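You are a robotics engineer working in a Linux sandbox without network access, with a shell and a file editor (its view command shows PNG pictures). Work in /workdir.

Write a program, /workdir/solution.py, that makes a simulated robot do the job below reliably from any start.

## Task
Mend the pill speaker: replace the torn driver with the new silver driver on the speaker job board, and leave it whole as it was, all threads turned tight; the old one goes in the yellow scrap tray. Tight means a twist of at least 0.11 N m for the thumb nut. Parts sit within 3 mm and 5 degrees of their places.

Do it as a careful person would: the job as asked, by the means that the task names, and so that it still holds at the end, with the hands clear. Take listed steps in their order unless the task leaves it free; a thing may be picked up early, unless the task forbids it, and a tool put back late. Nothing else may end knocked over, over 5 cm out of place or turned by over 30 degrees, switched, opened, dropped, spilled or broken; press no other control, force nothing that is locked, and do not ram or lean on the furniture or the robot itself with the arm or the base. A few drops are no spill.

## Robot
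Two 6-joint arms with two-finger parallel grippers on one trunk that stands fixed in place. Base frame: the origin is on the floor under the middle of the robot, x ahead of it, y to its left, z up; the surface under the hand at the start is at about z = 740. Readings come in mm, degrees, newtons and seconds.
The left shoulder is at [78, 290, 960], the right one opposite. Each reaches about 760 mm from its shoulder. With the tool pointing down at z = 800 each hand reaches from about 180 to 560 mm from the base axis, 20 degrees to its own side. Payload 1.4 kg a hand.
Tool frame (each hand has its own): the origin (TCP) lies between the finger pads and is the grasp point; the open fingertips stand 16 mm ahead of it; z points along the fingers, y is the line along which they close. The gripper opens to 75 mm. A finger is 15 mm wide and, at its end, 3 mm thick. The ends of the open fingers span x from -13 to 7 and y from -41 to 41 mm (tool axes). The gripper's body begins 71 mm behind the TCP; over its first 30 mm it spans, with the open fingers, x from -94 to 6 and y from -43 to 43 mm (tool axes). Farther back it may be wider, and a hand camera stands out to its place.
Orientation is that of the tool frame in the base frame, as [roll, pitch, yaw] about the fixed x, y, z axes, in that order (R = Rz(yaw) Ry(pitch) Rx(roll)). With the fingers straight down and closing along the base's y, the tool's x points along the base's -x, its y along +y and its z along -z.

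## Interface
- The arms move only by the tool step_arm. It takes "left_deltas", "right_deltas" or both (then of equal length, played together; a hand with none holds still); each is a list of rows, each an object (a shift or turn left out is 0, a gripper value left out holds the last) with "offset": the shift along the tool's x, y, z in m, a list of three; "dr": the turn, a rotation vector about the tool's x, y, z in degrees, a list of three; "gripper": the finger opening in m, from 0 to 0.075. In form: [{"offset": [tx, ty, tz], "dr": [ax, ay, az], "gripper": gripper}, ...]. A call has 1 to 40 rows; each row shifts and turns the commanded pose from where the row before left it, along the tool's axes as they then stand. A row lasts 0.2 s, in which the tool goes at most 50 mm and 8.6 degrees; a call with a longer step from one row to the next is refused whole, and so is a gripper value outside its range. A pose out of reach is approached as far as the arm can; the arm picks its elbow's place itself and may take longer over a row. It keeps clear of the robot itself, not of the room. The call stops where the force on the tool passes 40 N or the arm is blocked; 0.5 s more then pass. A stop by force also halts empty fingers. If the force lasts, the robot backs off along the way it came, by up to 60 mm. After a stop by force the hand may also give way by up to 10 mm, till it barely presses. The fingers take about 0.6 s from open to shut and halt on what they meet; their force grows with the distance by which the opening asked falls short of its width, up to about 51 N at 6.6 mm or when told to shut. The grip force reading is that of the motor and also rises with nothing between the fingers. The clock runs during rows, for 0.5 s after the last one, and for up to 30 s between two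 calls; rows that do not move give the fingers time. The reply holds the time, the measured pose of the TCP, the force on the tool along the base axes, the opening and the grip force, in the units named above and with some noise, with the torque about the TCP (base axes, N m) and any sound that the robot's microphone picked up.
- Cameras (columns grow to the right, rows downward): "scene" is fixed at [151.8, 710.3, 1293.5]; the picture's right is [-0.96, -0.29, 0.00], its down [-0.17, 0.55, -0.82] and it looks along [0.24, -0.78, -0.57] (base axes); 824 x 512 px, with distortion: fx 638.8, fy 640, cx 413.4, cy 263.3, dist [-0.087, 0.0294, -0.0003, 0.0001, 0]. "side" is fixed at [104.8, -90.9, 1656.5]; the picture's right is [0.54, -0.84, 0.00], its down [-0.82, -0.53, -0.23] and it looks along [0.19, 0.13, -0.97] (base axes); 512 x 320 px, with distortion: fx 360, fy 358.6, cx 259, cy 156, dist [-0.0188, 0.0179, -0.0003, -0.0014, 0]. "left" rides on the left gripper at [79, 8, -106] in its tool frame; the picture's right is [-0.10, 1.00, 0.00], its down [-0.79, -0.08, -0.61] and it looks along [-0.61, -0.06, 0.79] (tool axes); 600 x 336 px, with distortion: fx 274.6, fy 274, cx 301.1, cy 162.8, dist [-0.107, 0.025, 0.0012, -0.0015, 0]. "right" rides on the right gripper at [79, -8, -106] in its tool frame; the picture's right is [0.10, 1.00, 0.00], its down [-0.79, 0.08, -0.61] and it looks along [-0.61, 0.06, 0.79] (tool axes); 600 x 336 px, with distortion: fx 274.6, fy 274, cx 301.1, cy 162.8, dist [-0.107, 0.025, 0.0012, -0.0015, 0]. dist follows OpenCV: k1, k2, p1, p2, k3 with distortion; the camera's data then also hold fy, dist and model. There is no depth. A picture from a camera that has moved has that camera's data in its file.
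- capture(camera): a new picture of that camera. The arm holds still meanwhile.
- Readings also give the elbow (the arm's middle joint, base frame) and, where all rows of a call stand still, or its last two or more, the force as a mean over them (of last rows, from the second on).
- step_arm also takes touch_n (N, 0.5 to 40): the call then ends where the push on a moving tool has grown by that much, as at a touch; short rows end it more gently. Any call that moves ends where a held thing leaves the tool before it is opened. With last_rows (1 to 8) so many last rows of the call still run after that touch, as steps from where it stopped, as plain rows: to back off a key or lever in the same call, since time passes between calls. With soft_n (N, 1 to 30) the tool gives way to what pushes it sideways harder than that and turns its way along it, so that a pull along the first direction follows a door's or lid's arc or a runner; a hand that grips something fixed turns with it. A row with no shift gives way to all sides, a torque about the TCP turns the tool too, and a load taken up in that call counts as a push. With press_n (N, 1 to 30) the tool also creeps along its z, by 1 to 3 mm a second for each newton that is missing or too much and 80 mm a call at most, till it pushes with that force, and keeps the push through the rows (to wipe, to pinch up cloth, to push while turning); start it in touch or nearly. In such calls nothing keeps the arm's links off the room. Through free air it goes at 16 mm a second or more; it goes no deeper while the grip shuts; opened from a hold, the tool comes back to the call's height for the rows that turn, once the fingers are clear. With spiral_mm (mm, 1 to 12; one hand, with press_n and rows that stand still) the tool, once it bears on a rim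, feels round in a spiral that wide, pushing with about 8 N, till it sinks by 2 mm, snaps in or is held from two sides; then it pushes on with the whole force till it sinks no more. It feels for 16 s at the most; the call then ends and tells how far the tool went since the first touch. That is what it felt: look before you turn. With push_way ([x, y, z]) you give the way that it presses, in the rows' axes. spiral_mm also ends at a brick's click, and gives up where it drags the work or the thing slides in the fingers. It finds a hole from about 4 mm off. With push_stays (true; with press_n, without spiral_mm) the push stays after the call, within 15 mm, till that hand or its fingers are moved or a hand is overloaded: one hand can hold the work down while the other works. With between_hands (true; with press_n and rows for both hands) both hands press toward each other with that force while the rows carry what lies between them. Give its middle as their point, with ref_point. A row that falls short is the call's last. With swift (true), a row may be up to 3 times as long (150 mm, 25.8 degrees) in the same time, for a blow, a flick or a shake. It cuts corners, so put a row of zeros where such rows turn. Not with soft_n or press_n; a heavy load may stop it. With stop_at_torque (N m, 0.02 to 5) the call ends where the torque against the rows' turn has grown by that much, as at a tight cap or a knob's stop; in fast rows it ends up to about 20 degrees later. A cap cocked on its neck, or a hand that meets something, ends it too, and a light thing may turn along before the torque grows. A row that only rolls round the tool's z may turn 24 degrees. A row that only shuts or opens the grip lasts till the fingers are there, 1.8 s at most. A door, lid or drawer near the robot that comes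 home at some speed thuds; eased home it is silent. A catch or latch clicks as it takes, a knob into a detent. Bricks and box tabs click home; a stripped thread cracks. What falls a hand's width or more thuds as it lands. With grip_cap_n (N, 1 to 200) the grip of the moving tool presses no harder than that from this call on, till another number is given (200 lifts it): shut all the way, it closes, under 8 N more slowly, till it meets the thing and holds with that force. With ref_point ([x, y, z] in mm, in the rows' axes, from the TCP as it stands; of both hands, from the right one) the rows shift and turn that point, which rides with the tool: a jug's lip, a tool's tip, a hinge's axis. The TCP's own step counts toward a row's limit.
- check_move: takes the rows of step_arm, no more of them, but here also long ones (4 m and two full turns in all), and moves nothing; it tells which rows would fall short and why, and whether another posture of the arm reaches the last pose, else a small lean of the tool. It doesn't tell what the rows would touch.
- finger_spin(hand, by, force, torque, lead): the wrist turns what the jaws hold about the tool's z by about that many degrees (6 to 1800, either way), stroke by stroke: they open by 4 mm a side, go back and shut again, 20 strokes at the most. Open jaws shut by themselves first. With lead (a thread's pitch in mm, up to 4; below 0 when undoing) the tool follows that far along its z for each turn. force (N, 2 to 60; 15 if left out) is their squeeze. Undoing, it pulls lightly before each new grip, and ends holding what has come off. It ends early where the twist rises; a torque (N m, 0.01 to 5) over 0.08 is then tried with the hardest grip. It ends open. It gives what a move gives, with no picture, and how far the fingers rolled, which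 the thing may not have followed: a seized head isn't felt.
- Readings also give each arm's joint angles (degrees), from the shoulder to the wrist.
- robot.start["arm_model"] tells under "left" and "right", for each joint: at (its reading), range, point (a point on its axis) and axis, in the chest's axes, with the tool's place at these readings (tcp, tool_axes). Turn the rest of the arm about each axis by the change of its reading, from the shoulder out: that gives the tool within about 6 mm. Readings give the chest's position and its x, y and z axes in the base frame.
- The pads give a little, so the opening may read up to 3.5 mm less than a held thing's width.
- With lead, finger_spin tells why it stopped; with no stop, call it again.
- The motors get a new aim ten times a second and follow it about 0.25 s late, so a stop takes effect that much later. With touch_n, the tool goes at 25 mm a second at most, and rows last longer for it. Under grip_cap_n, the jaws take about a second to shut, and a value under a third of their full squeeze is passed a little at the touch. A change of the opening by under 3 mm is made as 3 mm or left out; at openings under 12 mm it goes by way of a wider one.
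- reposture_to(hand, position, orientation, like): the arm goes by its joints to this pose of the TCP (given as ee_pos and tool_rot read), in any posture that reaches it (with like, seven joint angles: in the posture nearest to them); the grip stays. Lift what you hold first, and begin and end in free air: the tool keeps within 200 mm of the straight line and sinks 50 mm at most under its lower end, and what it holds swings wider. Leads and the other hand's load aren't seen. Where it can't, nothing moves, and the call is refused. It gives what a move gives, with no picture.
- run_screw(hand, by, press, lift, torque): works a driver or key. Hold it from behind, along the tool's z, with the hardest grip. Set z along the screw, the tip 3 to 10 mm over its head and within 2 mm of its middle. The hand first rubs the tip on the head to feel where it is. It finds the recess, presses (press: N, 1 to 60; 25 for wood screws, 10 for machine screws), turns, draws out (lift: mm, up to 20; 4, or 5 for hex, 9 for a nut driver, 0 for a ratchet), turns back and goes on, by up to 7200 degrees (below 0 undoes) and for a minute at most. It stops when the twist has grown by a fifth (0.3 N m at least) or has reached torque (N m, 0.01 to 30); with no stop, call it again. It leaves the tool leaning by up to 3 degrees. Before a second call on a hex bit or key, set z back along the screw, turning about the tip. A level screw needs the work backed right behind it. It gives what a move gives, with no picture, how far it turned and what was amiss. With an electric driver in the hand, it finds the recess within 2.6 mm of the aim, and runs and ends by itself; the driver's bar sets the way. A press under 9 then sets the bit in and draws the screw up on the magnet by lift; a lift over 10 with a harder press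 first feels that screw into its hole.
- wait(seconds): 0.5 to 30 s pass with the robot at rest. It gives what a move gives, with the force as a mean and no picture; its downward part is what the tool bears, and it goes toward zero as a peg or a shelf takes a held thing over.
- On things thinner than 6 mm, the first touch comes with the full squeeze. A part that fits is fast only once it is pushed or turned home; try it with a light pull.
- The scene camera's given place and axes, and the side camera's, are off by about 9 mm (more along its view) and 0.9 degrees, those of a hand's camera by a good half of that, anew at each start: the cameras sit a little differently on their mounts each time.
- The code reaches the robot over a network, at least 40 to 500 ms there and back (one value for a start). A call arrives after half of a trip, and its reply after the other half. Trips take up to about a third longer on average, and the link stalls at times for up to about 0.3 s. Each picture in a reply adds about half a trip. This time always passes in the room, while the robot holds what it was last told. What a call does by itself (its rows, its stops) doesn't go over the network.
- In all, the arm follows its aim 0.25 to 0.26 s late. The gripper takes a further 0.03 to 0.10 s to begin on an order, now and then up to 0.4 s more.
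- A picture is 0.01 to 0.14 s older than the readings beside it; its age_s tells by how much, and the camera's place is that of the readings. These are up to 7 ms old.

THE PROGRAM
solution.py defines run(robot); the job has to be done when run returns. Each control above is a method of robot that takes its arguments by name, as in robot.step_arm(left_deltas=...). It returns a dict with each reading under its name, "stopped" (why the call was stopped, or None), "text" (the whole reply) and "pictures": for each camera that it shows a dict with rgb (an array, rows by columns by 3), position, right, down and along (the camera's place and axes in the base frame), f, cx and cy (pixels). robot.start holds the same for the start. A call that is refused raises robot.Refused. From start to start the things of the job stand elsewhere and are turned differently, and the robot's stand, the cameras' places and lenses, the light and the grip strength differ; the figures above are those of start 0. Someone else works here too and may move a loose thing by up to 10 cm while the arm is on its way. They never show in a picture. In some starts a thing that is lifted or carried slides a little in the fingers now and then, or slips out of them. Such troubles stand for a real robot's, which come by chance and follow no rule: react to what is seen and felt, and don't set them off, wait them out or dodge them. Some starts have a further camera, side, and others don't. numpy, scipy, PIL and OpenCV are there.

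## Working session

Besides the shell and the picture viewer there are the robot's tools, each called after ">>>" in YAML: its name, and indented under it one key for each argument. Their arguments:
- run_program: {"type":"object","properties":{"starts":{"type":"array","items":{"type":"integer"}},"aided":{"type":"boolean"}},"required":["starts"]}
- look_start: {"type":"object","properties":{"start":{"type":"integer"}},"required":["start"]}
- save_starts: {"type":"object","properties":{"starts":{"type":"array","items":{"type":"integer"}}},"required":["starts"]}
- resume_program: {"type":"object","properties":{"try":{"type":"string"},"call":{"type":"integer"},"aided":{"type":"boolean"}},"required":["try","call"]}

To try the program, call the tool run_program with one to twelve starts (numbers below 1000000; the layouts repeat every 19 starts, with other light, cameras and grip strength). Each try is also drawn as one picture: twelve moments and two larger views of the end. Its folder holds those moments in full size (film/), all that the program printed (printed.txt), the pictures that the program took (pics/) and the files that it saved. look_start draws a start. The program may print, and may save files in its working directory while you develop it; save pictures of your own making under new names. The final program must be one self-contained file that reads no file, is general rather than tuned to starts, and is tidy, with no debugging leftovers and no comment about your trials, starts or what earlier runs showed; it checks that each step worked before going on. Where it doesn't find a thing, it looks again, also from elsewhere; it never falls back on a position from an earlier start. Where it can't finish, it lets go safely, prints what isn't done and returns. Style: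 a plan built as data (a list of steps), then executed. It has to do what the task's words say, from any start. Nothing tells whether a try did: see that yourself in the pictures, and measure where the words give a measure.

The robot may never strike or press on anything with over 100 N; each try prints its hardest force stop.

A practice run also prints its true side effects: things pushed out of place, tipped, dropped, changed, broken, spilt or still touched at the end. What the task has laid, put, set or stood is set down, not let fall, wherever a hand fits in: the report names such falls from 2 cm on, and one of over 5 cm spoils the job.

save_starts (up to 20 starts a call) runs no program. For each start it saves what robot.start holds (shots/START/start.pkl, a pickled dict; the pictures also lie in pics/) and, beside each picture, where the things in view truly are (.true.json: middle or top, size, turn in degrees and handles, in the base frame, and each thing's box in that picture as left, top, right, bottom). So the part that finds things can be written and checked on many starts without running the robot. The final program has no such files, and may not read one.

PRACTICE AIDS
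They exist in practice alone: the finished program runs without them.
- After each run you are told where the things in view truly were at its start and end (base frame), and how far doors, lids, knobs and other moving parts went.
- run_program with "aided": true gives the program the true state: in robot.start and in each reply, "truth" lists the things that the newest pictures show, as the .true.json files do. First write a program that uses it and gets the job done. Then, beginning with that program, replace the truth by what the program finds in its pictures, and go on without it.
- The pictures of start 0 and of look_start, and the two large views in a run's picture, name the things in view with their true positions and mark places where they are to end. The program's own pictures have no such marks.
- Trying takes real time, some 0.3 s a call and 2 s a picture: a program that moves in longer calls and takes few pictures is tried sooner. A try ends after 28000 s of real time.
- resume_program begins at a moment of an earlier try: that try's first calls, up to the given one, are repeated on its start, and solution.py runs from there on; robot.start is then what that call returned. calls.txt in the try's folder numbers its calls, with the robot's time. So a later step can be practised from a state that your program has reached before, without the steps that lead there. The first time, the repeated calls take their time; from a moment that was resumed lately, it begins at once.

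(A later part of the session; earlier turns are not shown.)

```bash
cd /workdir; cat src/52_eyes.py src/55_plan.py
```

```text
# ---------------------------------------------------------------- looking

OVERVIEWS = ((265, 300, 0, -5), (370, 300, 0, 0), (360, 130, 0, 5), (265, 110, 0, -5), (290, 30, -50, 15))
# swing off the arm's bearing, lean, distance, and the place along the grille
VIEWPOINTS = ((0, 10, 190, 0), (-50, 0, 170, 25), (-80, 15, 190, -25), (-30, 26, 170, 0), (25, -5, 170, -25),
              (80, 0, 175, 20), (55, 22, 200, 0), (-100, -5, 180, 0), (100, -5, 180, 0))


def viewpoint(target, heading, lean, distance):
    """The tool pose whose camera sees the target above the fingers, from that distance."""
    pose = hand_at(heading=heading, lean=lean)
    return at(*(np.asarray(target) - pose[:3, :3] @ ([79, 0, -106] + distance * np.array([-0.37, 0, 0.93])))) @ pose


def dark_patches(colours):
    grey = np.nan_to_num(colours[..., 0], nan=-1)
    return (ndi.grey_closing(grey, 45) - grey > 0.3) & (abs(colours[..., 1]) < 0.2) & (abs(colours[..., 2]) < 0.06)


class Eyes(Bench):
    """Calibration, and finding things in the pictures of the hands' cameras."""

    def learn_camera(self, arm):
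        """Find where the camera sits on its hand, from the fingers' outlines against the room."""
        for attempt in range(3):
            shots = []
            for width in (35, 75):
                views = []
                for k in (0, 1) if width == 35 else (1, 0):
                    arm.move(hand_at(360, arm.sign * (220 + 40 * k), 1080 + 20 * k,
                                     arm.sign * (5 + 10 * k - 20 * attempt), 62 + 6 * k + 8 * attempt),
                             speed=45, grip=width, rest=3)
                    views.append(arm.look())
                views[0].log = np.maximum(views[0].log, views[1].log)
                shots.append((views[0], arm.width))
            mount, agree = fit_mount(shots, arm.mount)
            if agree > 0.75:
                arm.mount = mount
                return
        raise Trouble(f"the {arm.side} camera doesn't show its fingers clearly")

    def calibrate(self):
        """Fit the joints' errors and the speaker's places to all sightings of the grille; returns the worst miss."""
        groups = [(arm, [np.array(column) for column in zip(*[s[1:] for s in self.sightings if s[0] == arm.side])])
                  for arm in self.arms]
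        groups = [(arm, columns, arm.strain(columns[0])) for arm, columns in groups if columns]
        count = 18 * len(groups)

        def misses(values):
            x, y, yaw = values[count:].reshape(-1, 3).T
            result, priors, tops = [], [values[:count]], at(x, y, GRILLE_TOP, yaw)
            for (arm, columns, strain), errors in zip(groups, values[:count].reshape(-1, 3, 6)):
                joints, trail, stand, seen, weight = columns
                arm.set_errors(errors)
                tools = arm.base @ arm.chain.forward(arm.links(joints, strain) - trail)[0]
                result.append((weight @ gap(seen, inv(tools @ arm.mount) @ tops[stand])[..., None]).ravel())
                priors.append((tools - arm.chain.forward(joints)[0])[:, :3, 3].mean(0) / 7)
            return np.concatenate(result + priors)

        start = np.concatenate([arm.errors.ravel() for arm, _, _ in groups] + self.stands)
        values = least_squares(misses, start, loss="soft_l1", f_scale=3, x_scale="jac", max_nfev=20).x
        self.stands = list(values[count:].reshape(-1, 3))
        x, y, yaw = self.stands[-1]
        self.speaker.pose = at(x, y, BOARD, yaw)
        return abs(misses(values)[:6 * len(self.sightings)]).max()

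    def sight(self, arm, stand):
        """Look at the grille, and take what is seen into the calibration; stand numbers the speaker's place."""
        view = arm.look()
        found = sight_grille(view, levelled(self.speaker.pose, GRILLE_TOP))
        if found is None:
            return False
        top, weight = found
        if stand == len(self.stands):
            self.stands.append(np.r_[top[:2, 3], yaw_of(top)])
        self.sightings.append((arm.side, view.joints, view.trail, stand, inv(view.pose) @ top, weight))
        if self.calibrate() > 15:
            raise Trouble("the speaker has been moved")
        return True

    def vantage(self, arm, target, heading, lean=0, distance=190):
        """Go where the camera sees a point, leaning more if need be; returns whether the arm could."""
        poses = np.array([viewpoint(target, heading, lean + more, distance) for more in (0, 12, 24, 36)])
        poses = raised(poses, (GRILLE_TOP + 45 - poses[:, 2, 3]).clip(0))
        good = self.reach(arm, poses, self.blocks()) > 6
        if good.any():
            self.travel(arm, poses[good.argmax()], grip=75)
        return good.any()

    def learn_arms(self, *rounds):
        """Look at the grille from several sides while it stands still; each round is an arm and its viewpoints."""
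        kept, errors, stand = list(self.sightings), [arm.errors for arm in self.arms], len(self.stands)
        try:
            for arm, viewpoints in rounds:
                seen = 0
                for swing, lean, distance, along in viewpoints:
                    top = self.speaker.pose @ at(z=GRILLE_TOP - BOARD)
                    target = placed(top, [along, 0, 0])
                    heading = arm.bearing(target) + arm.sign * swing
                    if abs(wrapped(heading - yaw_of(top), 180)) < 45:
                        target = placed(at(*top[:3, 3], heading), [-35, 0, 0])
                    seen += self.vantage(arm, target, heading, lean, distance) and self.sight(arm, stand)
                if seen < (1 if arm.learned else 3):
                    raise Trouble(f"the {arm.side} camera doesn't find the grille")
        except Trouble:
            self.sightings, self.stands = kept, self.stands[:stand]
            for arm, old in zip(self.arms, errors):
                arm.set_errors(old)
            raise
        for arm, _ in rounds:
            arm.learned = True

    def overview(self, arm, height=0):
        views = []
        for x, y, heading, lean in OVERVIEWS:
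            self.travel(arm, hand_at(x, arm.sign * y, 955 + height, arm.sign * heading, lean), grip=75)
            views.append(arm.look())
        return views

    def nearest(self, pose, arms):
        return sorted(arms, key=lambda arm: norm(pose[:2, 3] - arm.chain.points[0, :2]))

    def find_speaker(self):
        """Find the long dark thing with the grille's holes, and calibrate the arm that is nearer to it."""
        for scout in self.arms:
            for pose, length, _ in blobs(dark_patches(fused(self.overview(scout), 35)), 8000, 9)[:2]:
                arm, self.speaker.pose = self.nearest(pose, self.arms)[0], pose
                for swing in (0, 40, -40) if length > 150 else ():
                    if self.vantage(arm, raised(pose, 60)[:3, 3], arm.bearing(pose[:3, 3]) + swing, 10, 220):
                        found = self.match(arm.look(), self.speaker, pose)
                        if found is not None:
                            self.speaker.pose = found
                            return self.learn_arms((arm, VIEWPOINTS))
        raise Trouble("the speaker isn't to be found")

    def survey(self):
        """Find the board, the tray, the new driver and whatever else stands on the board."""
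        views = [view for arm in self.arms if arm.learned for view in self.overview(arm)]
        new = self.parts["new driver"]
        for part in self.loose():
            if part.seen:
                for view in views:
                    view.hide(placed(part.pose, part.hull()), 3)
        colours = fused(views)
        bright, warm, green = np.moveaxis(colours, -1, 0)
        found = blobs((abs(warm) < 0.2) & (abs(green) < 0.06) & (bright < 0.6), 50000, 5)
        if not found or not (600 < found[0][1] < 700 and 230 < found[0][2] < 360):
            raise Trouble("the job board isn't to be found")
        pose, length, width = found[0]
        self.board = pose @ at(yaw=-90), np.array([width, length]) / 2
        inner = self.inside(map_points()) > 9
        self.clutter = [(self.board[0] @ at(x, y), half, BOARD + 35) for x, y, half in (
            (width / 2 + 118, 0, (100, 600)), (0, length / 2 + 118, (400, 100)), (0, -length / 2 - 118, (400, 100)))]
        yellow = ndi.binary_dilation(warm > 0.85, iterations=3)
        for pose, length, width in blobs(((abs(warm) > 0.25) | (abs(green) > 0.08)) & inner & ~yellow, 1500, 5):
            self.clutter.append((pose, (length / 2, width / 2), BOARD + 18))
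        self.locate(views, self.tray, blobs((warm > 0.85) & inner, 3000))
        if not new.seen:
            maps = [fused([view for view in views if view.arm == arm.side], 22) for arm in self.arms if arm.learned]
            self.locate(views, new, [blob for colours in maps for blob in blobs(dark_patches(colours) & inner, 350)[:6]
                                     if blob[1] < 80])

    def inside(self, points):
        """How far points are inside the board's rim."""
        pose, half = self.board
        return (half - abs((points[..., :2] - pose[:2, 3]) @ pose[:2, :2])).min(-1)

    @staticmethod
    def locate(views, part, patches):
        """Find a part's shape at one of some patches of the map, in the pictures that show most of it."""
        best = 0.12, None
        for guess, _, _ in patches:
            guess = levelled(guess, BOARD)
            corners = placed(guess, part.hull())
            for view in sorted(views, key=lambda view: norm(view.pose[:3, 3] - guess[:3, 3])
                               / (view.shows(view.pixels(corners)).mean() + 0.01) ** 3)[:2]:
                pose, score = seek_shape(view, guess, part.edges, 25, part.swing)
                pose, agree = fit_shape(view, pose, part.edges, (3, 3, 1.5, 0.4, 0.4, 3), 5)
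                best = max(best, (score * agree, pose), key=lambda found: found[0])
        if best[1] is None:
            raise Trouble(f"the {part.name} isn't to be found")
        part.pose = levelled(best[1], BOARD)

    def edges(self, part):
        """What shows of a part; of the open speaker, with the parts that are in it now."""
        if part is not self.speaker:
            return part.edges
        inside = {name: shifted(part.edges, part.seat) for name, part in self.parts.items() if part.seated and part.edges}
        if "plate" in inside:
            return inside["plate"] + UNDER_PLATE_EDGES + ([] if len(inside) > 4 else stud_edges(45, None))
        if "gasket" in inside:
            return inside["gasket"] + stud_edges(41, PALE)
        return sum(inside.values(), CIRCUIT_EDGES + stud_edges(37, PALE))

    def shows_holes(self, part):
        return part is self.grille or part is self.speaker and self.grille.seated

    def match(self, view, part, guess, spread=(3, 3, 1.2, 0.4, 0.4, 1.5), span=12, drops=(0,)):
        """The part's pose in a picture, close to a guess or so many mm under it, or None."""
        if self.shows_holes(part):
            top = at(z=part.size[2])
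            found = sight_grille(view, guess @ top)
            return None if found is None else found[0] @ inv(top)
        edges = self.edges(part)
        pose, _ = max((seek_shape(view, raised(guess, -drop), edges, span, min(5, part.swing)) for drop in drops),
                      key=lambda found: found[1])
        pose, agree = fit_shape(view, pose, edges, spread, 5 if len(drops) > 1 else 3)
        return pose if agree > 0.4 else None

    def see(self, view, part):
        """Take a part's place from a picture, which must show it about where it was."""
        pose = self.match(view, part, levelled(part.pose, BOARD) if part in (self.speaker, self.tray) else part.pose)
        if pose is None or norm(gap(part.pose, pose)[:2]) > 20:
            raise Trouble(f"the {part.name} isn't where it was")
        part.pose, part.seen = pose, part is not self.tray

    def search(self, part):
        """Look for a part from several sides, round the place where it was last."""
        last = part.pose
        for arm in self.nearest(last, [arm for arm in self.arms if arm.learned]):
            for swing, ahead in ((0, 0), (50, -70), (-50, -70), (0, 70), (90, -40), (-90, -40)):
                heading = arm.bearing(last[:3, 3]) + swing
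                target = placed(at(*last[:2, 3], BOARD + part.size[2], heading), [ahead - 25, 0, 0])
                if not self.vantage(arm, target, heading, 0, 230):
                    continue
                view, guess = arm.look(), levelled(last, BOARD)
                for other in self.parts.values():
                    alike = other.size == part.size or self.shows_holes(other) and self.shows_holes(part)
                    if alike and other is not part and not (other is self.grille and other.seated):
                        view.hide(placed(self.where(other), other.hull()), 5)
                if not self.shows_holes(part):
                    guess = seek_shape(view, guess, self.edges(part), 130, part.swing)[0]
                pose = self.match(view, part, guess)
                if pose is not None:
                    part.pose = pose
                    return
        raise Trouble(f"the {part.name} isn't to be found")

    def see_held(self, arm, fresh=False):
        """Measure how the hand holds its part; returns the picture, with that part masked out."""
        view, part = arm.look(), arm.part
        pose, tilts = view.tool @ part.held, np.where(abs(part.held[1, :2]) > 0.7, 0.6 if fresh else 4, 1)
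        if part.round:
            spread, span = ((3, 3, 0.3, 0.3, 0.3, 0), 8) if fresh else ((0.4, 0.4, 3, 0.3, 0.3, 0), 0)
        else:
            spread, span = (3, 3, 2, *tilts, 1.5), 8 if fresh else 3
        if part is not self.speaker and tilt_of(-view.tool) < 20:
            pose = self.match(view, part, pose, spread, span, (0,) if fresh else (0, -3, 3, 6, 9))
            if pose is None:
                raise Trouble(f"the {part.name} has moved in the fingers")
            part.held = inv(view.tool) @ pose
        view.hide(placed(pose, part.hull()), 4)
        return view

    def tell_drivers_apart(self):
        """The torn driver has a brown flange, the good one a silver one."""
        arm, drivers = self.worker, [self.parts["good driver"], self.parts["torn driver"]]
        flange = np.array([[x * a, y * b, 23] for x, y in ((20, 13), (13, 20)) for a in (1, -1) for b in (1, -1)])
        middle = placed(self.speaker.pose, [0, 0, 35])
        for heading in wrapped(yaw_of(self.speaker.pose) + 90, 180) + np.array([0, 30, -30, 60, -60]):
            if self.vantage(arm, middle, heading, 0, 170):
                view = arm.look()
                self.see(view, self.speaker)
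                spots = view.pixels(np.array([placed(self.where(part), flange) for part in drivers]))
                warmth = np.median(view.sample(view.log, spots) @ BLUE, axis=1)
                if view.shows(spots).all() and abs(warmth[0] - warmth[1]) > 0.1:
                    if warmth[0] > warmth[1]:
                        drivers[0].seat, drivers[1].seat = drivers[1].seat, drivers[0].seat
                    self.parts["new driver"].seat = drivers[1].seat
                    return
        raise Trouble("the torn driver can't be told from the good one")


# ---------------------------------------------------------------- choosing places, arms and grasps

Way = namedtuple("Way", "ease arm grasp pose")
HOLD, PULL = hand_at(-35, 0, 17, 0, 36), hand_at(35, 0, 51, 180, 45)    # the two hands at the grille, on the speaker


def effort(start, poses):
    """What a carry from a pose to each of some poses costs, in units of ease."""
    return norm(poses[:, :2, 3] - start[:2, 3], axis=1) / 80 + abs(wrapped(yaw_of(poses) - yaw_of(start))) / 60


class Planner(Eyes):
    """Where the speaker is worked on, where its parts wait, and which hand takes them how."""

    def __init__(self, robot):
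        super().__init__(robot)
        self.pending = [self.parts[name] for name in ("grille", "gasket", "plate", "torn driver", "new driver",
                                                      "first nut", "second nut")]     # these may yet need a spot

    def spots(self, part, blocks):
        """The free poses for a part on the board, and the room round each."""
        (pose, half), step = self.board, 15 if part.long else 20
        grid = np.meshgrid(*(np.arange(-size, size, step) for size in half), np.arange(0, 360, 15 if part.long else 30))
        poses, (spine, radius) = pose @ at(grid[0].ravel(), grid[1].ravel(), 0, grid[2].ravel()), part.spine()
        points = placed_all(poses, spine)
        room = np.minimum(self.room(points, blocks) - radius, self.inside(points).min(-1) - radius + 12)
        return poses[room > 4], room[room > 4]

    def ways(self, part, poses, host=None):
        """For each arm and grasp that can hold a part at one of the poses, in a host or on the board: the best."""
        blocks, housed, found = self.blocks(part, host), host is self.speaker, {}
        for arm in [self.worker] if housed else self.arms:
            for heading in part.headings:
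                for lean in (0,) if housed else (0, 15, 28):
                    grasp = part.grasp(heading, lean)
                    ease = self.reach(arm, poses @ grasp, blocks, part.opening, part.hover) - lean / 4
                    if housed and "driver" in part.name:
                        ease[abs(wrapped(heading_of(poses @ grasp) - yaw_of(host.pose), 180)) > 45] = -90
                    if ease.max() > -10:
                        found[arm.side, heading, lean] = Way(ease.max(), arm, grasp, poses[ease.argmax()])
        return found

    def takers(self, part):
        """The ways of taking a part from where it is."""
        if part is self.grille and part.seated:
            _, holder, frame = self.pull()
            return {"pull": Way(EASY, holder.other, inv(self.where(part)) @ frame @ PULL, None)}
        return self.ways(part, self.where(part)[None], self.speaker if self.housed(part) else None)

    def givers(self, part):
        """The ways of bringing a part to where it belongs in the end."""
        if part.name == "torn driver":
            return self.ways(part, self.tray.pose @ at(z=4, yaw=np.arange(0, 360, 30)), self.tray)
        seat = self.parts["torn driver"].seat if part.seat is None else part.seat
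        turns = [0] if part.long else np.arange(0, 360, 90)
        return self.ways(part, self.speaker.pose @ seat @ at(yaw=turns), self.speaker)

    def resting_place(self, part, takers, givers):
        """The best spot that one of the takers reaches and one of the givers too, as a way; None if there is none."""
        blocks = self.blocks(part, kept=True)
        spots, room = self.spots(part, blocks)
        if not (len(spots) and takers and givers):
            return None
        tables = {}
        for key, way in {**takers, **givers}.items():
            tables[key] = self.reach(way.arm, spots @ way.grasp, blocks, part.opening, part.hover)
        there, onward = (np.array([np.minimum(way.ease, tables[key]) for key, way in ways.items()])
                         for ways in (takers, givers))
        ease = np.minimum(room, np.minimum(there.max(0), onward.max(0)))
        best = (ease + (room.clip(0, 45) + there.max(0) + onward.max(0)) / 8 - effort(self.where(part), spots)).argmax()
        way = list(takers.values())[there[:, best].argmax()]
        return way._replace(ease=ease[best], pose=spots[best]) if ease[best] > -10 else None

    @staticmethod
    def direct(takers, givers):
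        """The best way that both takes a part and brings it to its place, or None."""
        shared = [way._replace(ease=min(way.ease, takers[key].ease)) for key, way in givers.items() if key in takers]
        return max(shared, key=lambda way: way.ease, default=None)

    def allot(self):
        """Keep a spot for each part that will need one; returns the ease of the tightest."""
        routes = [(part, self.takers(part), self.givers(part)) for part in self.pending]
        for part in self.pending:
            part.spot = None
        for _ in range(2):
            eases = [EASY]
            for part, takers, givers in routes:
                way = self.direct(takers, givers) if "driver" in part.name else None
                if way is None or way.ease < 6:
                    way = self.resting_place(part, takers, givers)
                    part.spot = None if way is None else way.pose
                    eases.append(-90 if way is None else way.ease if part.long else way.ease + 10)
            if min(eases) >= EASY - 2 or min(eases) < -10:
                break
        return min(eases)

    def pulls(self, places):
        """For either arm as the holder: the ease of drawing the grille off at each place, and the frames for it."""
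        blocks = self.blocks(self.speaker)
        for holder in self.arms:
            frames = places @ at(yaw=180 * (places[:, 1, 0] * holder.sign > 0))
            yield np.minimum(self.reach(holder, frames @ HOLD, blocks, hover=62),
                             self.reach(holder.other, frames @ PULL, blocks, hover=50)), holder, frames

    def pull(self):
        options = [(ease[0], holder, frames[0]) for ease, holder, frames in self.pulls(self.speaker.pose[None])]
        return max(options, key=lambda option: (option[0] > 0) * (30 * (option[1] is self.holder) + option[0]))

    def carries(self, places):
        """For each place, the best way of carrying the speaker there, and its ease."""
        speaker, blocks = self.speaker, self.blocks(self.speaker)
        ways = [way for way in self.takers(speaker).values() if way.arm.learned]
        table = np.array([np.minimum(way.ease, self.reach(way.arm, places @ way.grasp, blocks, hover=speaker.hover))
                          for way in ways] + [np.full(len(places), -90)])
        return [(ways + [None])[index] for index in table.argmax(0)], table.max(0)

    def choose_place(self):
        """Choose the place for the speaker, the arm that works in it, and the spots for its parts."""
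        start, blocks = self.speaker.pose, self.blocks(self.speaker)
        places, room = self.spots(self.speaker, blocks)
        near = abs(wrapped(yaw_of(places) - yaw_of(start))) < 70
        places, room = np.vstack([start[None], places[near]]), np.r_[EASY, room[near]]
        costs = effort(start, places) + 3 * (np.arange(len(places)) > 0)
        room[1:] = np.minimum(room[1:], self.carries(places[1:])[1] + 12)
        studs = placed_all(places, np.array([[x, 0, 63] for x in STUDS])).reshape(-1, 3)
        pulls = [(ease, holder) for ease, holder, _ in self.pulls(places)] if self.grille in self.pending else [(EASY, None)]
        options = []
        for worker in self.arms:
            sweeps = self.reach(worker, hand_at(*studs.T, worker.bearing(studs)), blocks, 36, 47).reshape(-1, 2).min(1)
            for ease, holder in pulls:
                ease = np.minimum(np.minimum(room, sweeps), ease)
                options += [(ease[k] - costs[k], ease[k], k, worker, holder) for k in np.nonzero(ease > 3)[0]]
        tried = []
        for bound, ease, k, self.worker, self.holder in sorted(options, key=lambda option: -option[0]):
            if len(tried) == 14 or tried and bound < max(item[0] for item in tried) + 1:
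                break
            if not any(effort(place, places[k:k + 1])[0] < 0.6 and roles == (self.worker, self.holder)
                       for _, place, roles in tried):
                self.speaker.pose = places[k]
                tried.append((min(ease, self.allot()) - costs[k], places[k], (self.worker, self.holder)))
        if tried:
            score, self.speaker.pose, (self.worker, self.holder) = max(tried, key=lambda item: item[0])
            self.allot()
        place, self.speaker.pose = self.speaker.pose, start
        if not tried or score < -30:
            raise Trouble("there is no room to work on the speaker")
        return place
```

```bash
cd /workdir; cat src/60_skills.py
```

```text
# ---------------------------------------------------------------- handling

SWEEP = np.cumsum([0, 8, 16] + [22] * 8 + [16, 10, 5, 2.0])
SWEEP = SWEEP / SWEEP[-1]
HALF_STROKE, PITCH, THREAD = 108, 0.8, 5.0
TIGHT = 0.2     # N m


class Hands(Planner):
    """Taking, setting down and fitting parts."""

    def pick(self, part, way):
        """Look at a part, grip it and lift it free."""
        arm, housed = way.arm, self.housed(part)
        for _ in range(3):
            before = self.where(part)
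            self.travel(arm, raised(before @ way.grasp, part.hover), grip=part.opening)
            self.see(arm.look(), self.speaker if part.seated else part)
            if norm(gap(before, self.where(part))[:2]) < 6:
                break
        pose = self.where(part)
        goal, on_board = pose @ way.grasp, part.tips <= 0 and not housed
        arm.approach(raised(goal, max(18, part.hover - 14 if part.size[2] > 30 else 0)), 1.5)
        arm.onward(arm.pose[2, 3] - goal[2, 3] + 6 * on_board, 5)
        if arm.pose[2, 3] - goal[2, 3] > 5:
            raise Trouble(f"the fingers meet something beside the {part.name}")
        self.close_on(arm, part)
        part.held = inv(arm.pose) @ pose
        part.held[1, 3] -= placed(part.held, [0, 0, part.tips + 8])[1]
        if part.round and on_board and tilt_of(-goal) < 5:
            part.held[2, 3] = 16
        arm.part, part.seated = part, False
        self.see_held(arm, fresh=True)
        arm.load[2] = part.weight
        arm.move(raised(arm.pose, part.entry + 12 if housed else 8 if part is self.speaker else 16), speed=4, free=False)

    @staticmethod
    def close_on(arm, part):
        arm.grip(0, part.force)
        if not -3.5 < arm.width - part.across < 2:
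            raise Trouble(f"the fingers missed the {part.name}")

    def let_go(self, arm, part):
        """Open, rise, and take a picture of the part."""
        arm.load[:] = 0
        arm.part = part.held = None
        arm.send([{"gripper": min(75, part.across + 10) / 1000}], rest=0)
        tool = arm.pose
        arm.move(raised(tool, part.size[2] - part.tips + 12), speed=8, rest=0)
        if tilt_of(-tool) < 30:
            arm.move(raised(tool, part.hover + 3), grip=part.opening)
        else:
            top = placed(self.where(part), [0, 0, part.size[2]])
            any(self.vantage(arm, top, arm.bearing(top) + swing) for swing in (0, 40, -40))
        return arm.look()

    def put(self, arm, spot, host=None):
        """Set the held part down at a pose, on the board or in a host."""
        part = arm.part
        self.travel(arm, raised(spot @ inv(part.held), 10 if part is self.speaker else 22))
        view = self.see_held(arm)
        if host is not None:
            before = host.pose
            self.see(view, host)
            spot = levelled(host.pose @ inv(before) @ spot, spot[2, 3])
        goal = spot @ inv(part.held)
        arm.move(raised(goal, 8), speed=6)
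        arm.load[2] = -1.5
        arm.move(raised(goal, -2), speed=3, free=False)
        if arm.pose[2, 3] - goal[2, 3] > (8 if part.edges else 14):
            self.clutter.append((spot, np.array(part.size[:2]) / 2, self.where(part)[2, 3]))
            raise Trouble(f"something lies under the {part.name}")
        part.pose, part.spot = levelled(self.where(part), spot[2, 3]), None
        self.pending = [other for other in self.pending if other is not part]
        self.see(self.let_go(arm, part), part)

    def set_aside(self, arm):
        """Set the held part down where it can be taken up again."""
        part = arm.part
        taker = {"held": Way(EASY, arm, inv(part.held), None)}
        way = self.resting_place(part, taker, part is not self.speaker and self.givers(part) or taker)
        if way is None:
            raise Trouble(f"there is no room for the {part.name}")
        self.put(arm, way.pose)

    def fetch(self, part):
        """Take a part so that it can go where it belongs, changing hand or grasp on the board if need be."""
        for _ in range(3):
            takers, givers = self.takers(part), self.givers(part)
            way = self.direct(takers, givers)
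            relay = self.resting_place(part, takers, givers) if way is None or way.ease < 6 else None
            if way is not None and (relay is None or relay.ease < way.ease + 4):
                self.pick(part, way)
                return way
            if relay is None:
                break
            self.pick(part, relay)
            self.set_aside(relay.arm)
        raise Trouble(f"no hand can bring the {part.name} to its place")

    def carry_speaker(self, place):
        (way,), ease = self.carries(place[None])
        if ease[0] < -10:
            raise Trouble("no hand can move the speaker")
        self.pick(self.speaker, way)
        self.put(way.arm, place)

    def insert(self, arm, seat, entry):
        """Lower the held part onto a pose in the housing; it is free of the housing entry mm higher."""
        part, clear = arm.part, max(entry + 8, STUD_TOP + 12 - seat[2, 3])

        def goal():
            return self.speaker.pose @ seat @ inv(part.held)

        def height():
            return arm.pose[2, 3] - goal()[2, 3]

        for _ in range(4):
            hover = raised(goal(), clear)
            if abs(wrapped(heading_of(hover) - yaw_of(self.speaker.pose), 180)) < 45 and not part.round:
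                aside = max((hover @ at(-10, side * 62, -10) for side in (1, -1)), key=lambda pose: arm.solve(pose)[1])
            else:
                aside = hover @ at(-16 - part.size[1] / 2, 0, -10)
            self.travel(arm, aside)
            self.see(self.see_held(arm), self.speaker)
            arm.move(raised(goal(), clear + 5), speed=15)
            arm.approach(raised(goal(), entry + 4), 0.5)
            self.see_held(arm)
            arm.onward(height() + 3)
            for radius in (0, 1.2, 2.2, 3.2):
                if height() < entry / 2:
                    return
                middle = raised(goal(), height())
                arm.load[2] = part.weight - 3
                arm.move(*[at(radius * np.cos(angle), radius * np.sin(angle)) @ middle
                           for angle in np.linspace(0, 2 * np.pi, 13 if radius else 1)], speed=3, free=False)
            if height() < entry / 2:
                return
            arm.load[2] = part.weight
            arm.move(raised(arm.pose, 15), speed=5, free=False)
        raise Trouble(f"the {part.name} doesn't go into its place")

    def fit(self, part):
        """Fetch a part, put it into its seat and see that it sits there."""
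        way = self.fetch(part)
        arm, seat = way.arm, part.seat @ at(yaw=90 * round(yaw_of(inv(self.speaker.pose @ part.seat) @ way.pose) / 90))
        self.insert(arm, seat, part.entry)
        arm.load[2] = part.weight - 5
        arm.move(self.speaker.pose @ seat @ inv(part.held), speed=3, free=False)
        part.pose = self.where(part)
        if part is self.grille:
            arm.part, part.held, part.seated = None, None, True
            self.press(arm)
            self.let_go(arm, part)
            return
        view = self.let_go(arm, part)
        self.see(view, part)
        miss = gap(self.speaker.pose @ seat, part.pose)
        if norm(miss[:3]) > 3 or norm(miss[3:]) > 4:
            raise Trouble(f"the {part.name} doesn't sit right")
        part.seated = True

    # -- the grille

    @staticmethod
    def press(arm):
        joints = arm.joints
        for force in (12, 22, 31, 15, 2):
            arm.send(arm.pushing(joints, -force))

    def pull_grille(self):
        """One hand keeps the housing down while the other draws the grille off; returns that arm."""
        grille, (_, holder, _) = self.grille, self.pull()
        puller, top = holder.other, placed(self.speaker.pose, [0, 0, 60])
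        any(self.vantage(self.worker, top, self.worker.bearing(top) + swing, 0, 160) for swing in (0, 40, -40))
        self.see(self.worker.look(), self.speaker)
        frame = levelled(self.pull()[2], BOARD)
        self.park(puller)
        for arm, pose in ((holder, frame @ HOLD), (puller, frame @ PULL)):
            self.cross(arm, raised(pose, 62 if arm is holder else 45), grip=75)
            arm.approach(raised(pose, 56 if arm is holder else 30), 2)
            arm.move(pose, speed=10, free=False)
            if norm(gap(pose, arm.pose)[:3]) > 7:
                raise Trouble("the fingers meet something beside the speaker")
        for arm in (holder, puller):
            self.close_on(arm, grille)
        held_at, pulled_at, before = holder.joints, puller.joints, puller.pose
        for force in range(8, 34, 3):
            self.together({holder: holder.pushing(held_at, -min(force + 8, 33)), puller: puller.pushing(pulled_at, force)})
            if puller.pose[2, 3] > before[2, 3] + 7:
                break
        came = puller.pose[2, 3] > before[2, 3] + 7
        self.together({holder: holder.pushing(held_at, 0), puller: puller.pushing(puller.joints, 3 * came)})
        if not came:
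            raise Trouble("the grille doesn't come off")
        holder.grip(75)
        holder.move(frame @ at(-45, 0, 30) @ HOLD, frame @ at(-90, 0, 110) @ HOLD, speed=15, free=False)
        self.park(holder)
        puller.load[2] = grille.weight
        puller.move(raised(frame @ PULL, 50), speed=8, free=False)
        if puller.pose[2, 3] < before[2, 3] + 41:
            puller.move(before, speed=6, free=False)
            raise Trouble("the housing comes up with the grille")
        grille.held, grille.seated, puller.part = inv(before) @ self.where(grille), False, grille
        return puller

    def press_home(self):
        """See how high the ends of the grille stand, and press on it till it is down."""
        arm, speaker = self.worker, self.speaker
        for _ in range(5):
            top = placed(speaker.pose, [0, 0, 60])
            any(self.vantage(arm, top, arm.bearing(top) + swing, 0, 160) for swing in (0, 40, -40))
            self.see(arm.look(), speaker)
            ends = placed(speaker.pose, [[100, 0, 0], [-100, 0, 0]])[:, 2] - BOARD
            if ends.max() < 2:
                return
            spot = placed(speaker.pose, [np.clip(15 * (ends[0] - ends[1]), -60, 60), 0, 76])
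            goal = hand_at(*spot, arm.bearing(spot))
            self.travel(arm, raised(goal, 25), grip=0)
            arm.move(raised(goal, -3), speed=5, free=False)
            self.press(arm)
            arm.move(raised(goal, 30), speed=8)
        raise Trouble("the grille doesn't go home")

    # -- nuts

    def nut_centre(self, nut):
        return placed(self.where(nut), [0, 0, 18 + np.clip(nut.rise, 0, THREAD)])

    def stroke(self, arm, nut, swing, grip, step=None, **options):
        """Set the grip, then turn the hand about a nut till it is so far off the arm's bearing, swiftly or by steps."""
        centre = self.nut_centre(nut)
        facing = arm.bearing(centre)
        first = wrapped(heading_of(arm.pose) - facing)
        shares = np.linspace(0, 1, int(abs(swing - first) / step) + 2) if step else SWEEP
        if grip < nut.across:
            nut.rise += PITCH * (swing - first) / 360
            end = np.r_[nut.home - nut.walk, self.nut_centre(nut)[2]]
        else:
            end = centre + nut.landing
        poses = hand_at(*(centre + np.outer(shares, end - centre)).T, facing + first + (swing - first) * shares)
        if arm.solve(poses)[1].min() < -12:
            self.place = None
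            raise Trouble(f"the {nut.name} is out of reach")
        rows = [{"gripper": grip / 1000}] + arm.rows(arm.lead(poses)[1:], swift=not step)
        return arm.send(rows, rest=0, **(options if step else {"swift": True}))

    def see_nut(self, arm, nut):
        """See a nut on its stud; the speaker is taken to have moved with it."""
        guess = raised(self.where(nut), np.clip(nut.rise, 0, THREAD))
        pose = self.match(arm.look(), nut, guess, (3, 3, 0.01, 0, 0, 0))
        if pose is None:
            raise Trouble(f"the {nut.name} isn't on its stud")
        self.speaker.pose = at(*(pose - guess)[:2, 3]) @ self.speaker.pose

    def over_nut(self, arm, nut, swing):
        """Put the open fingers round a nut on its stud."""
        facing = arm.bearing(self.nut_centre(nut))
        self.travel(arm, hand_at(*self.nut_centre(nut) + [0, 0, 45], facing), grip=36)
        self.see(arm.look(), self.speaker)
        arm.move(hand_at(*self.nut_centre(nut) + [0, 0, 27], facing + swing))
        self.see_nut(arm, nut)
        goal = hand_at(*self.nut_centre(nut), facing + swing)
        nut.begin(goal)
        arm.move(raised(goal, 12), goal, speed=8)

    def swing_back(self, arm, nut, swing):
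        """Open, turn back and see the nut again; learn from it how to land on the nut and leave it in its place."""
        self.stroke(arm, nut, swing, 36)
        self.see_nut(arm, nut)
        centre = self.nut_centre(nut)
        nut.landing = np.clip(nut.landing - 0.6 * (arm.pose[:3, 3] - centre), -6, 6)
        nut.walk = np.clip(nut.walk + 0.4 * (centre[:2] - nut.home), -7, 7)

    def comes_off(self, arm, nut):
        """Lift the gripped nut, and see whether the plate stays behind."""
        here, speaker = arm.pose, self.speaker
        held = inv(here) @ at(*here[:2, 3], self.nut_centre(nut)[2] - 18)
        self.see(arm.look(), speaker)
        for lift in (26, 34):
            arm.move(raised(here, lift), speed=5, free=False)
            view = arm.look()
            view.hide(placed(view.tool @ held, nut.hull()), 4)
            pose = self.match(view, speaker, speaker.pose)
            if arm.pose[2, 3] > here[2, 3] + 16:
                if pose is None or norm(gap(speaker.pose, pose)[:3]) > 5 or arm.width < nut.across - 2.5:
                    break
                nut.held, nut.seated, arm.part = held, False, nut
                self.see_held(arm, fresh=True)
                return True
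        arm.move(here, speed=4, free=False)
        return False

    def unscrew(self, nut):
        """Turn a nut off its stud; returns the arm that holds it."""
        arm = self.worker
        self.over_nut(arm, nut, -HALF_STROKE)
        for _ in range(18):
            self.stroke(arm, nut, HALF_STROKE, 17)
            if nut.rise > THREAD and self.comes_off(arm, nut):
                return arm
            self.swing_back(arm, nut, -HALF_STROKE)
        raise Trouble(f"the {nut.name} doesn't come off")

    def start_nut(self, nut):
        """Fetch a nut, set it on its stud and turn it onto the thread under a light push."""
        arm = self.fetch(nut).arm
        heading = arm.bearing((self.speaker.pose @ nut.seat)[:3, 3]) + HALF_STROKE - 8
        self.insert(arm, nut.seat @ at(z=THREAD, yaw=heading - heading_of(self.speaker.pose @ inv(nut.held))), THREAD)
        arm.load[2], arm.part = -2, None
        nut.held, nut.seated, nut.rise = None, True, THREAD
        nut.begin(self.where(nut))
        self.stroke(arm, nut, -HALF_STROKE, 17, 7)
        arm.load[2] = 0

    def screw(self, nut):
        """Turn a nut down its stud till it is tight."""
        arm, idle = self.worker, [0.1]
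        if nut.seated:
            self.over_nut(arm, nut, HALF_STROKE)
        else:
            self.start_nut(nut)
            self.swing_back(arm, nut, HALF_STROKE)
        for _ in range(20):
            if nut.rise > 0.95:
                self.stroke(arm, nut, -HALF_STROKE, 17)
                idle.append(arm.twist)
            else:
                arm.grip(0, 40)
                if self.stroke(arm, nut, 32 - HALF_STROKE, 0, 5, stop_at_torque=0.1) and self.tighten(arm, np.median(idle)):
                    self.let_go(arm, nut)
                    return self.see_nut(arm, nut)
            self.swing_back(arm, nut, HALF_STROKE)
        raise Trouble(f"the {nut.name} doesn't get tight")

    @staticmethod
    def tighten(arm, idle):
        """Turn on in small steps till the twist is there."""
        for _ in range(8):
            start = arm.pose
            arm.send(arm.rows(arm.lead([start @ at(yaw=turn) for turn in (0, 2, 4)])[1:]))
            if arm.twist - idle > TIGHT:
                return True
        return False
```

```bash
cd /workdir; cat src/70_job.py src/dev.py exp/full.py; cat tools/lg.sh tools/mv.py tools/fs.py tools/vs.py
```

```text
# ---------------------------------------------------------------- the job

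class Job(Hands):
    """The steps. Each goes on from whatever state it finds, so that it can be tried again."""

    def learn_cameras(self):
        for arm in self.arms:
            if arm.mount is arm.given_mount:
                self.learn_camera(arm)
                self.park(arm)

    def get_ready(self):
        """Have the speaker at a good place, and both arms calibrated."""
        if self.origin is None:
            self.origin = self.speaker.pose
        if self.place is None or effort(self.place, self.speaker.pose[None])[0] > 0.45:
            place = self.choose_place()
            if effort(place, self.speaker.pose[None])[0] > 0.05:
                self.carry_speaker(place)
            self.place = self.speaker.pose
        first, second = sorted(self.arms, key=lambda arm: not arm.learned)
        if not second.learned:
            self.learn_arms((first, VIEWPOINTS[:5]), (second, VIEWPOINTS), (first, VIEWPOINTS[4:]))
            self.place = self.speaker.pose
            self.survey()
            self.allot()

    def take_out(self, part):
        if part.seated or self.housed(part):
            self.get_ready()
            if part.seated and part is self.grille:
                arm = self.pull_grille()
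            elif part.seated and part.round:
                arm = self.unscrew(part)
            else:
                way = self.resting_place(part, self.takers(part), self.givers(part))
                if way is None:
                    raise Trouble(f"there is no room for the {part.name}")
                self.pick(part, way)
                arm = way.arm
            self.set_aside(arm)

    def in_tray(self, part):
        return not part.seated and (abs(placed(inv(self.tray.pose), part.pose[:3, 3])[:2]) < [34, 27]).all()

    def scrap(self, part):
        if not self.in_tray(part):
            if part.seated:
                self.get_ready()
            way = self.fetch(part)
            self.put(way.arm, way.pose, self.tray)
        if not self.in_tray(part):
            raise Trouble(f"the {part.name} isn't in the tray")

    def put_in(self, part):
        self.get_ready()
        if part.round:
            self.screw(part)
        elif not part.seated:
            self.fit(part)
        if part is self.grille:
            self.press_home()

    def put_back(self):
        """Stand the speaker where it was found, or as near to that as there is room."""
        places, room = self.spots(self.speaker, self.blocks(self.speaker))
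        places = np.vstack([self.origin[None], places[effort(self.origin, places) < 1.5]])
        free = self.room(placed_all(places, self.speaker.spine()[0]), self.blocks(self.speaker)) > 32
        costs = effort(self.origin, places) + 9 * ~(free & (self.carries(places)[1] > -10))
        if effort(self.origin, self.speaker.pose[None])[0] > costs.min() + 0.3:
            self.carry_speaker(places[costs.argmin()])

    def stand_clear(self):
        for arm in self.arms:
            self.park(arm)

    def free_hands(self):
        """Set down what the hands still hold, and take them off the work."""
        for arm in self.arms:
            part = arm.part
            arm.load[:] = 0
            arm.reset()
            if part is not None:
                arm.grip(0, part.force)
                if arm.width < part.across - 6:
                    part.pose, part.held, arm.part = self.where(part), None, None
                else:
                    arm.load[2] = part.weight
            elif not arm.parked:
                arm.grip(min(75, arm.width + 14))
        for arm in self.arms:
            if arm.pose[2, 3] < GRILLE_TOP + 25:
                arm.rise(25 if arm.part else GRILLE_TOP + 30 - arm.pose[2, 3])
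        for arm in self.arms:
            if arm.part is not None:
                self.set_aside(arm)

    def regroup(self):
        """After a trouble: free the hands, and see anew where everything is."""
        self.free_hands()
        if self.origin is not None:
            for part in self.loose():
                if part is not self.tray:
                    self.search(part)
            self.survey()

    def attempt(self, action, *arguments, tries=6):
        for count in range(tries):
            try:
                if count:
                    self.regroup()
                action(self, *arguments)
                return True
            except (Trouble, self.robot.Refused) as trouble:
                print(f"    trouble: {trouble}")
        return False


PLAN = [
    ("find where the cameras sit on the hands", Job.learn_cameras),
    ("find the speaker", Job.find_speaker),
    ("find the board, the tray and the new driver", Job.survey),
    ("bring the speaker within reach of both arms", Job.get_ready),
    ("pull the grille off", Job.take_out, "grille"),
    ("unscrew the first thumb nut", Job.take_out, "first nut"),
    ("unscrew the second thumb nut", Job.take_out, "second nut"),
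    ("take the clamp plate out", Job.take_out, "plate"),
    ("take the gasket out", Job.take_out, "gasket"),
    ("see which driver is torn", Job.tell_drivers_apart),
    ("put the torn driver into the scrap tray", Job.scrap, "torn driver"),
    ("put the new driver in", Job.put_in, "new driver"),
    ("put the gasket back", Job.put_in, "gasket"),
    ("put the clamp plate back", Job.put_in, "plate"),
    ("screw the second thumb nut tight", Job.put_in, "second nut"),
    ("screw the first thumb nut tight", Job.put_in, "first nut"),
    ("press the grille on", Job.put_in, "grille"),
    ("stand the speaker where it was", Job.put_back),
    ("take the hands clear", Job.stand_clear),
]


def run(robot):
    job = Job(robot)
    for index, (words, action, *names) in enumerate(PLAN):
        print(words)
        if not job.attempt(action, *[job.parts[name] for name in names]):
            job.attempt(Job.free_hands, tries=1)
            job.attempt(Job.stand_clear, tries=1)
            print("not done: " + "; ".join(step[0] for step in PLAN[index:]))
            return
    print("the speaker is mended")


# ---------------------------------------------------------------- development only
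import pickle, io, zlib, traceback, sys, time as _time, builtins
np.set_printoptions(precision=1, suppress=True, linewidth=200)
LOGF = None
def log(*a):
    global LOGF
    if LOGF is None: LOGF = open('log.txt', 'w')
    builtins.print(*a, file=LOGF, flush=True)
class Proxy:
    def __init__(s, robot, calls=0):
        s.r, s.start, s.Refused, s.calls, s.log, s.truth, s.time, s.last = robot, robot.start, robot.Refused, calls, [], {}, 0, robot.start
        s.keep(robot.start)
    def keep(s, rep):
        s.time = rep.get('time', s.time)
        if 'left_ee_pos' in rep: s.last = rep
        if rep.get('truth') is not None: s.truth = rep['truth']
    def __getattr__(s, name):
        if name.startswith('__') or name == 'r': raise AttributeError(name)
        f = getattr(s.r, name)
        def call(**kw):
            s.calls += 1
            rep = f(**kw); s.keep(rep)
            if name != 'capture' and (rep.get('stopped') or extra(rep)): log('   !', s.calls, name, rep.get('stopped'), extra(rep))
            return rep
        return call
def extra(rep): return [l for l in rep['text'].split('\n') if l and not l.startswith(('right_', 'chest', 'left', 'right', 'time'))]
VIEWS, MOVES, FITS = [], [], []
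_look = Arm.look
def look(self):
    v = _look(self); v.call = self.robot.calls; v.truth = self.robot.truth; v.width = self.width
    d = {k: x for k, x in v.__dict__.items() if k not in ('log', 'rgb', 'free')}
    d['png'] = cv2.imencode('.png', v.rgb)[1]; d['bits'] = np.packbits(v.free)
    VIEWS.append(d); return v
Arm.look = look
def tru(robot, name, near=None):
    c = [t for t in robot.truth if name in t['name']]
    if near is not None: c.sort(key=lambda t: norm(np.array(t['centre'][:2]) - near[:2]))
    return c[0] if c else None
def short(t): return '%s %s %s %s' % (t['name'].split()[-1] if 'driver' != t['name'].split()[-1] else t['name'][:4], [round(x, 1) for x in t['centre']], round(t['yaw'], 1), t.get('tilt'))
def tr(robot, *only):
    log('    T:', '; '.join(short(t) for t in robot.truth if any(o in t['name'] for o in only)))
def dump(o, name):
    class Q(pickle.Pickler):
        def persistent_id(s, x):
            if isinstance(x, Proxy): return 'robot'
            if isinstance(x, type) and globals().get(x.__name__) is x and x.__name__ not in ('Rotation', 'cKDTree'): return 'class ' + x.__name__
    with open(name, 'wb') as f: Q(f).dump(o)
def load(name, robot=None):
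    class U(pickle.Unpickler):
        def persistent_load(s, i): return robot if i == 'robot' else globals()[i[6:]]
    return U(open(name, 'rb')).load()
def views(run):
    out = []
    for d in load('/workdir/runs/%s/views.pkl' % run):
        v = View.__new__(View); v.__dict__ = d
        if 'png' in d: v.rgb = cv2.imdecode(d['png'], 1); v.free = np.unpackbits(d['bits'])[:336 * 600].reshape(336, 600)
        out.append(v)
    return out
View.__getattr__ = lambda s, n: s.__dict__.setdefault('log', np.log(s.rgb.astype(np.float32) + 30)) if n == 'log' else object.__getattribute__(s, n)
def drawn(v, pose, solids, im=None, k=3, colour=(255, 0, 255)):
    if im is None: im = cv2.resize(v.rgb, None, fx=k, fy=k, interpolation=cv2.INTER_CUBIC)
    for s in solids:
        px = outline(v, pose, s)[1]
        for p, ok in zip(px, v.shows(px)):
            if ok: cv2.circle(im, tuple(np.round((p + .5) * k - .5).astype(int).tolist()), 1 if k > 1.9 else 0, colour, -1)
    return im
def crop(im, v, point, half=60, k=3):
    c = (v.pixels(point) * k).astype(int); h = half * k
    return np.pad(im, ((2 * h, 2 * h), (2 * h, 2 * h), (0, 0)))[max(c[1] + h, 0):max(c[1] + h, 0) + 2 * h, max(c[0] + h, 0):max(c[0] + h, 0) + 2 * h]
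_send = Arm.send
def send(self, rows, rest=1, **o):
    q0 = self.joints
    try: return _send(self, rows, rest, **o)
    finally:
        r = self.robot.last
        MOVES.append(dict(arm=self.side, call=self.robot.calls, t=self.robot.time, q0=q0, q=self.joints, aim=self.aim, way=getattr(self, 'way', None), n=len(rows), rest=rest, o=o, F=r[self.side + '_contact_force'], M=r[self.side + '_moment'], w=self.width, f=r[self.side + '_finger_force'], stop=r.get('stopped'), pose=self.pose, friction=self.friction, droop=self.droop,
                          who='/'.join(f.name for f in traceback.extract_stack()[-6:-1] if f.name not in ('attempt', 'run', 'traced', 'move'))))
Arm.send = send
_fit_shape, LAST = fit_shape, [None, 0]
def fit_shape(*a, **k):
    LAST[:] = _fit_shape(*a, **k); return tuple(LAST)
_match = Eyes.match
def match(self, view, part, guess, *a, **k):
    LAST[:] = None, 0
    pose = _match(self, view, part, guess, *a, **k)
    if isinstance(self.robot, Proxy):
        holes = self.shows_holes(part); got = pose if holes else LAST[0]
        FITS.append(dict(call=view.call, name=part.name, guess=guess, pose=got, edges=[Edge(slab(230, 58, 29, part.size[2]))] if holes else self.edges(part), agree=LAST[1], free=np.packbits(view.free), a=a, k=k))
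        log('      c%d %s %s%s %s' % (view.call, view.arm[0], part.name, ' (held)' if part.held is not None else '', 'NONE' if pose is None else ''), *([] if got is None else [got[:3, 3], '%.1f' % yaw_of(got), 'd', gap(guess, got), 'ag %.2f' % LAST[1]]))
    return pose
Eyes.match = match
def trace(cls, *names):
    for name in names:
        def wrap(f, name=name):
            def traced(self, *a, **k):
                if not isinstance(self.robot, Proxy): return f(self, *a, **k)
                t0 = _time.process_time()
                what = [x.name if isinstance(x, Part) else x.side if isinstance(x, Arm) else '%s ease %.0f' % (x.arm.side, x.ease) if isinstance(x, Way) else '%s %.0f' % (x[:3, 3], yaw_of(x)) for x in a if isinstance(x, (Part, Arm, Way)) or isinstance(x, np.ndarray) and x.shape == (4, 4)]
                log('  %s c%d t%.0f' % (name, self.robot.calls, self.robot.time), *what)
                r = f(self, *a, **k)
                if name == 'choose_place': log('    ->', r[:2, 3], '%.0f' % yaw_of(r), 'worker', self.worker.side, 'holder', self.holder and self.holder.side, 'cpu %.1f' % (_time.process_time() - t0))
                if name in ('put', 'fit', 'screw', 'press_home', 'unscrew'): tr(self.robot, 'nut', 'driver', 'plate', 'housing', 'grille')
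                return r
            return traced
        setattr(cls, name, wrap(getattr(cls, name)))
trace(Hands, 'pick', 'put', 'insert', 'fit', 'pull_grille', 'press_home', 'unscrew', 'screw', 'start_nut', 'comes_off', 'choose_place', 'search', 'survey', 'learn_arms')
trace(Job, 'regroup')
_calibrate = Eyes.calibrate
def calibrate(self):
    r = _calibrate(self)
    if isinstance(self.robot, Proxy): log('      c%d cal %s n%d worst %.1f' % (self.robot.calls, self.sightings[-1][0][0], len(self.sightings), r), self.stands[-1])
    return r
Eyes.calibrate = calibrate
def finish(): dump(VIEWS, 'views.pkl'); dump(MOVES, 'moves.pkl'); dump(FITS, 'fits.pkl')
def mark(b, name):
    dump(b, name + '.pkl'); log('==== %s call %d t %.0f cpu %.0f' % (name, b.robot.calls, b.robot.time, _time.process_time()))
_init = Trouble.__init__
def trouble_init(self, *a):
    _init(self, *a)
    if LOGF: log('   TROUBLE', *a, ' @', '/'.join('%s:%d' % (f.name, f.lineno) for f in traceback.extract_stack()[-9:-1] if f.name not in ('attempt', 'run', 'traced', 'steps')))
Trouble.__init__ = trouble_init
def steps(job, first=0, last=99, tries=3):
    try:
        for index, (words, action, *names) in list(enumerate(PLAN))[first:last]:
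            mark(job, 's%02d' % index); log('#', words)
            if not job.attempt(action, *[job.parts[n] for n in names], tries=tries):
                print('FAILED at', index, words, 'call', job.robot.calls)
                return False
            finish()
        print('DONE call', job.robot.calls, 't', job.robot.time)
    except Exception:
        log(traceback.format_exc()); print(traceback.format_exc()[-400:])
    finally:
        mark(job, 'end'); finish()
def wake(robot, run, pkl, call):
    robot = Proxy(robot, call); b = load('/workdir/runs/%s/%s.pkl' % (run, pkl), robot)
    for k, q in make_parts().items(): b.parts[k].edges = q.edges
    if 'left_ee_pos' in robot.start:
        for a in b.arms: a.note(robot.start)
    return b
def run(robot):
    steps(Job(Proxy(robot)))
#!/bin/bash
# lg.sh run from-step [to-step] : log without nut-stroke and cal lines
sed -n "/^==== s$2/,/^==== s${3:-xx}/p" runs/$1/log.txt | grep -v " cal \| nut  \[\|^    T:\|^====" | cut -c1-${W:-170} | tr -s ' '
# mv.py run first last
import sys
exec(open('tools/ld.py').read())
np.set_printoptions(precision=1)
for m in load('runs/%s/moves.pkl'%sys.argv[1]):
    if int(sys.argv[2])<=m['call']<=int(sys.argv[3]):
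        print(m['call'],'t%.0f'%m['t'],m['arm'][0],'n%d'%m['n'],m['pose'][:3,3],'h%.0f tilt%.0f'%(heading_of(m['pose']),tilt_of(-m['pose'])),'q',m['q'].round(),'lag',m['aim']-m['q'],'F',np.round(m['F']),'Mz',m['M'][2],'w',m['w'],m['who'].split('/',1)[-1][-32:],m['stop'] or '')
# fs.py run cols scale calls... : pictures with fit (magenta)
import sys
exec(open('tools/ld.py').read())
vs={v.call:v for v in views(sys.argv[1])}; F=load('runs/%s/fits.pkl'%sys.argv[1]); ims=[]
k=float(sys.argv[3])
for c in map(int,sys.argv[4:]):
    v=vs[c]; im=cv2.resize(lab(v),None,fx=k,fy=k,interpolation=cv2.INTER_CUBIC)
    for f in F:
        if f['call']==c:
            v.free=np.unpackbits(f['free'])[:336*600].reshape(336,600)
            if f['pose'] is None: drawn(v,f['guess'],f['edges'],im,k,(255,255,0))
            else: drawn(v,f['pose'],f['edges'],im,k)
    ims.append(im)
sheet(ims,int(sys.argv[2]))
# vs.py run cols scale [calls...]  -> tmp/a.png
import sys
exec(open('tools/ld.py').read())
vs=views(sys.argv[1]); want=[int(a) for a in sys.argv[4:]]
print([v.call for v in vs])
sheet([lab(v) for v in vs if not want or v.call in want],int(sys.argv[2]),scale=float(sys.argv[3]))
```

```bash
cd /workdir; cat tools/ld.py; tools/lg.sh 033_start5 16 | head -70; python tools/fs.py 033_start5 2 1.3 537 543; cp tmp/a.png tmp/a1.png; python tools/fs.py 033_start0 1 1.3 60;  cp tmp/a.png tmp/a2.png; python tools/fs.py 033_start18 1 1.3 73; python -c "
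import cv2,numpy as np
a=cv2.imread('tmp/a1.png');b=cv2.imread('tmp/a2.png');c=cv2.imread('tmp/a.png')
cv2.imwrite('tmp/a.png',np.vstack([a,np.hstack([b,c])]))"
```

```text
import glob
for f in sorted(glob.glob('/workdir/src/[0-9]*.py'))+['/workdir/src/dev.py']: exec(compile(open(f).read(),f,'exec'))
np.set_printoptions(precision=2)
def sheet(ims,cols,name='tmp/a.png',scale=1):
    ims=[cv2.resize(np.ascontiguousarray(i),None,fx=scale,fy=scale,interpolation=cv2.INTER_CUBIC if scale>1 else cv2.INTER_AREA) for i in ims]
    while len(ims)%cols: ims.append(ims[0]*0)
    cv2.imwrite(name,np.vstack([np.hstack(ims[i:i+cols]) for i in range(0,len(ims),cols)])[...,::-1])
def lab(v,mask=False):
    im=v.rgb.copy()
    if mask: im[v.free==0]//=2; im[v.free==0,0]+=60
    cv2.putText(im,str(v.call),(3,16),0,.6,(255,255,0),2); return im
# press the grille on
 fit c494 t1182 grille
 pick c494 t1182 grille left ease 20
 TROUBLE the left arm is held back @ fit:1509/fetch:1457/pick:1381/travel:904/cross:921/move:664/lag:673
 regroup c496 t1189
 search c500 t1194 speaker
 c502 l speaker [406.4 127.3 749.7] 87.7 d [ 0. -1. 0.7 0. -0.2 -0.4] ag 0.65
 search c502 t1197 grille
 c505 r grille [313.5 -33.9 748.5] 91.1 d [ 0.3 -1.1 -0.5 0.1 -0. -0.1] ag 0.00
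 search c505 t1204 torn driver
 c507 r torn driver [416.2 -72.7 750. ] -118.7 d [ 0.1 -0.1 1. 0. -0.1 -0.1] ag 0.71
 survey c507 t1207
 fit c529 t1244 grille
 pick c529 t1244 grille right ease 20
 c531 r grille [312.9 -32.1 748.2] 91.3 d [-0.6 1.8 -0.2 -0. 0.2 0.2] ag 0.00
 c537 r grille (held) NONE
 TROUBLE the grille has moved in the fingers @ put_in:1770/fit:1509/fetch:1461/pick:1397/see_held:1192
 regroup c537 t1260
 put c541 t1265 right [278.1 -28.3 749. ] 76
 c543 r grille (held) NONE
 TROUBLE the grille has moved in the fingers @ regroup:1810/free_hands:1806/set_aside:1448/put:1425/see_held:1192
```

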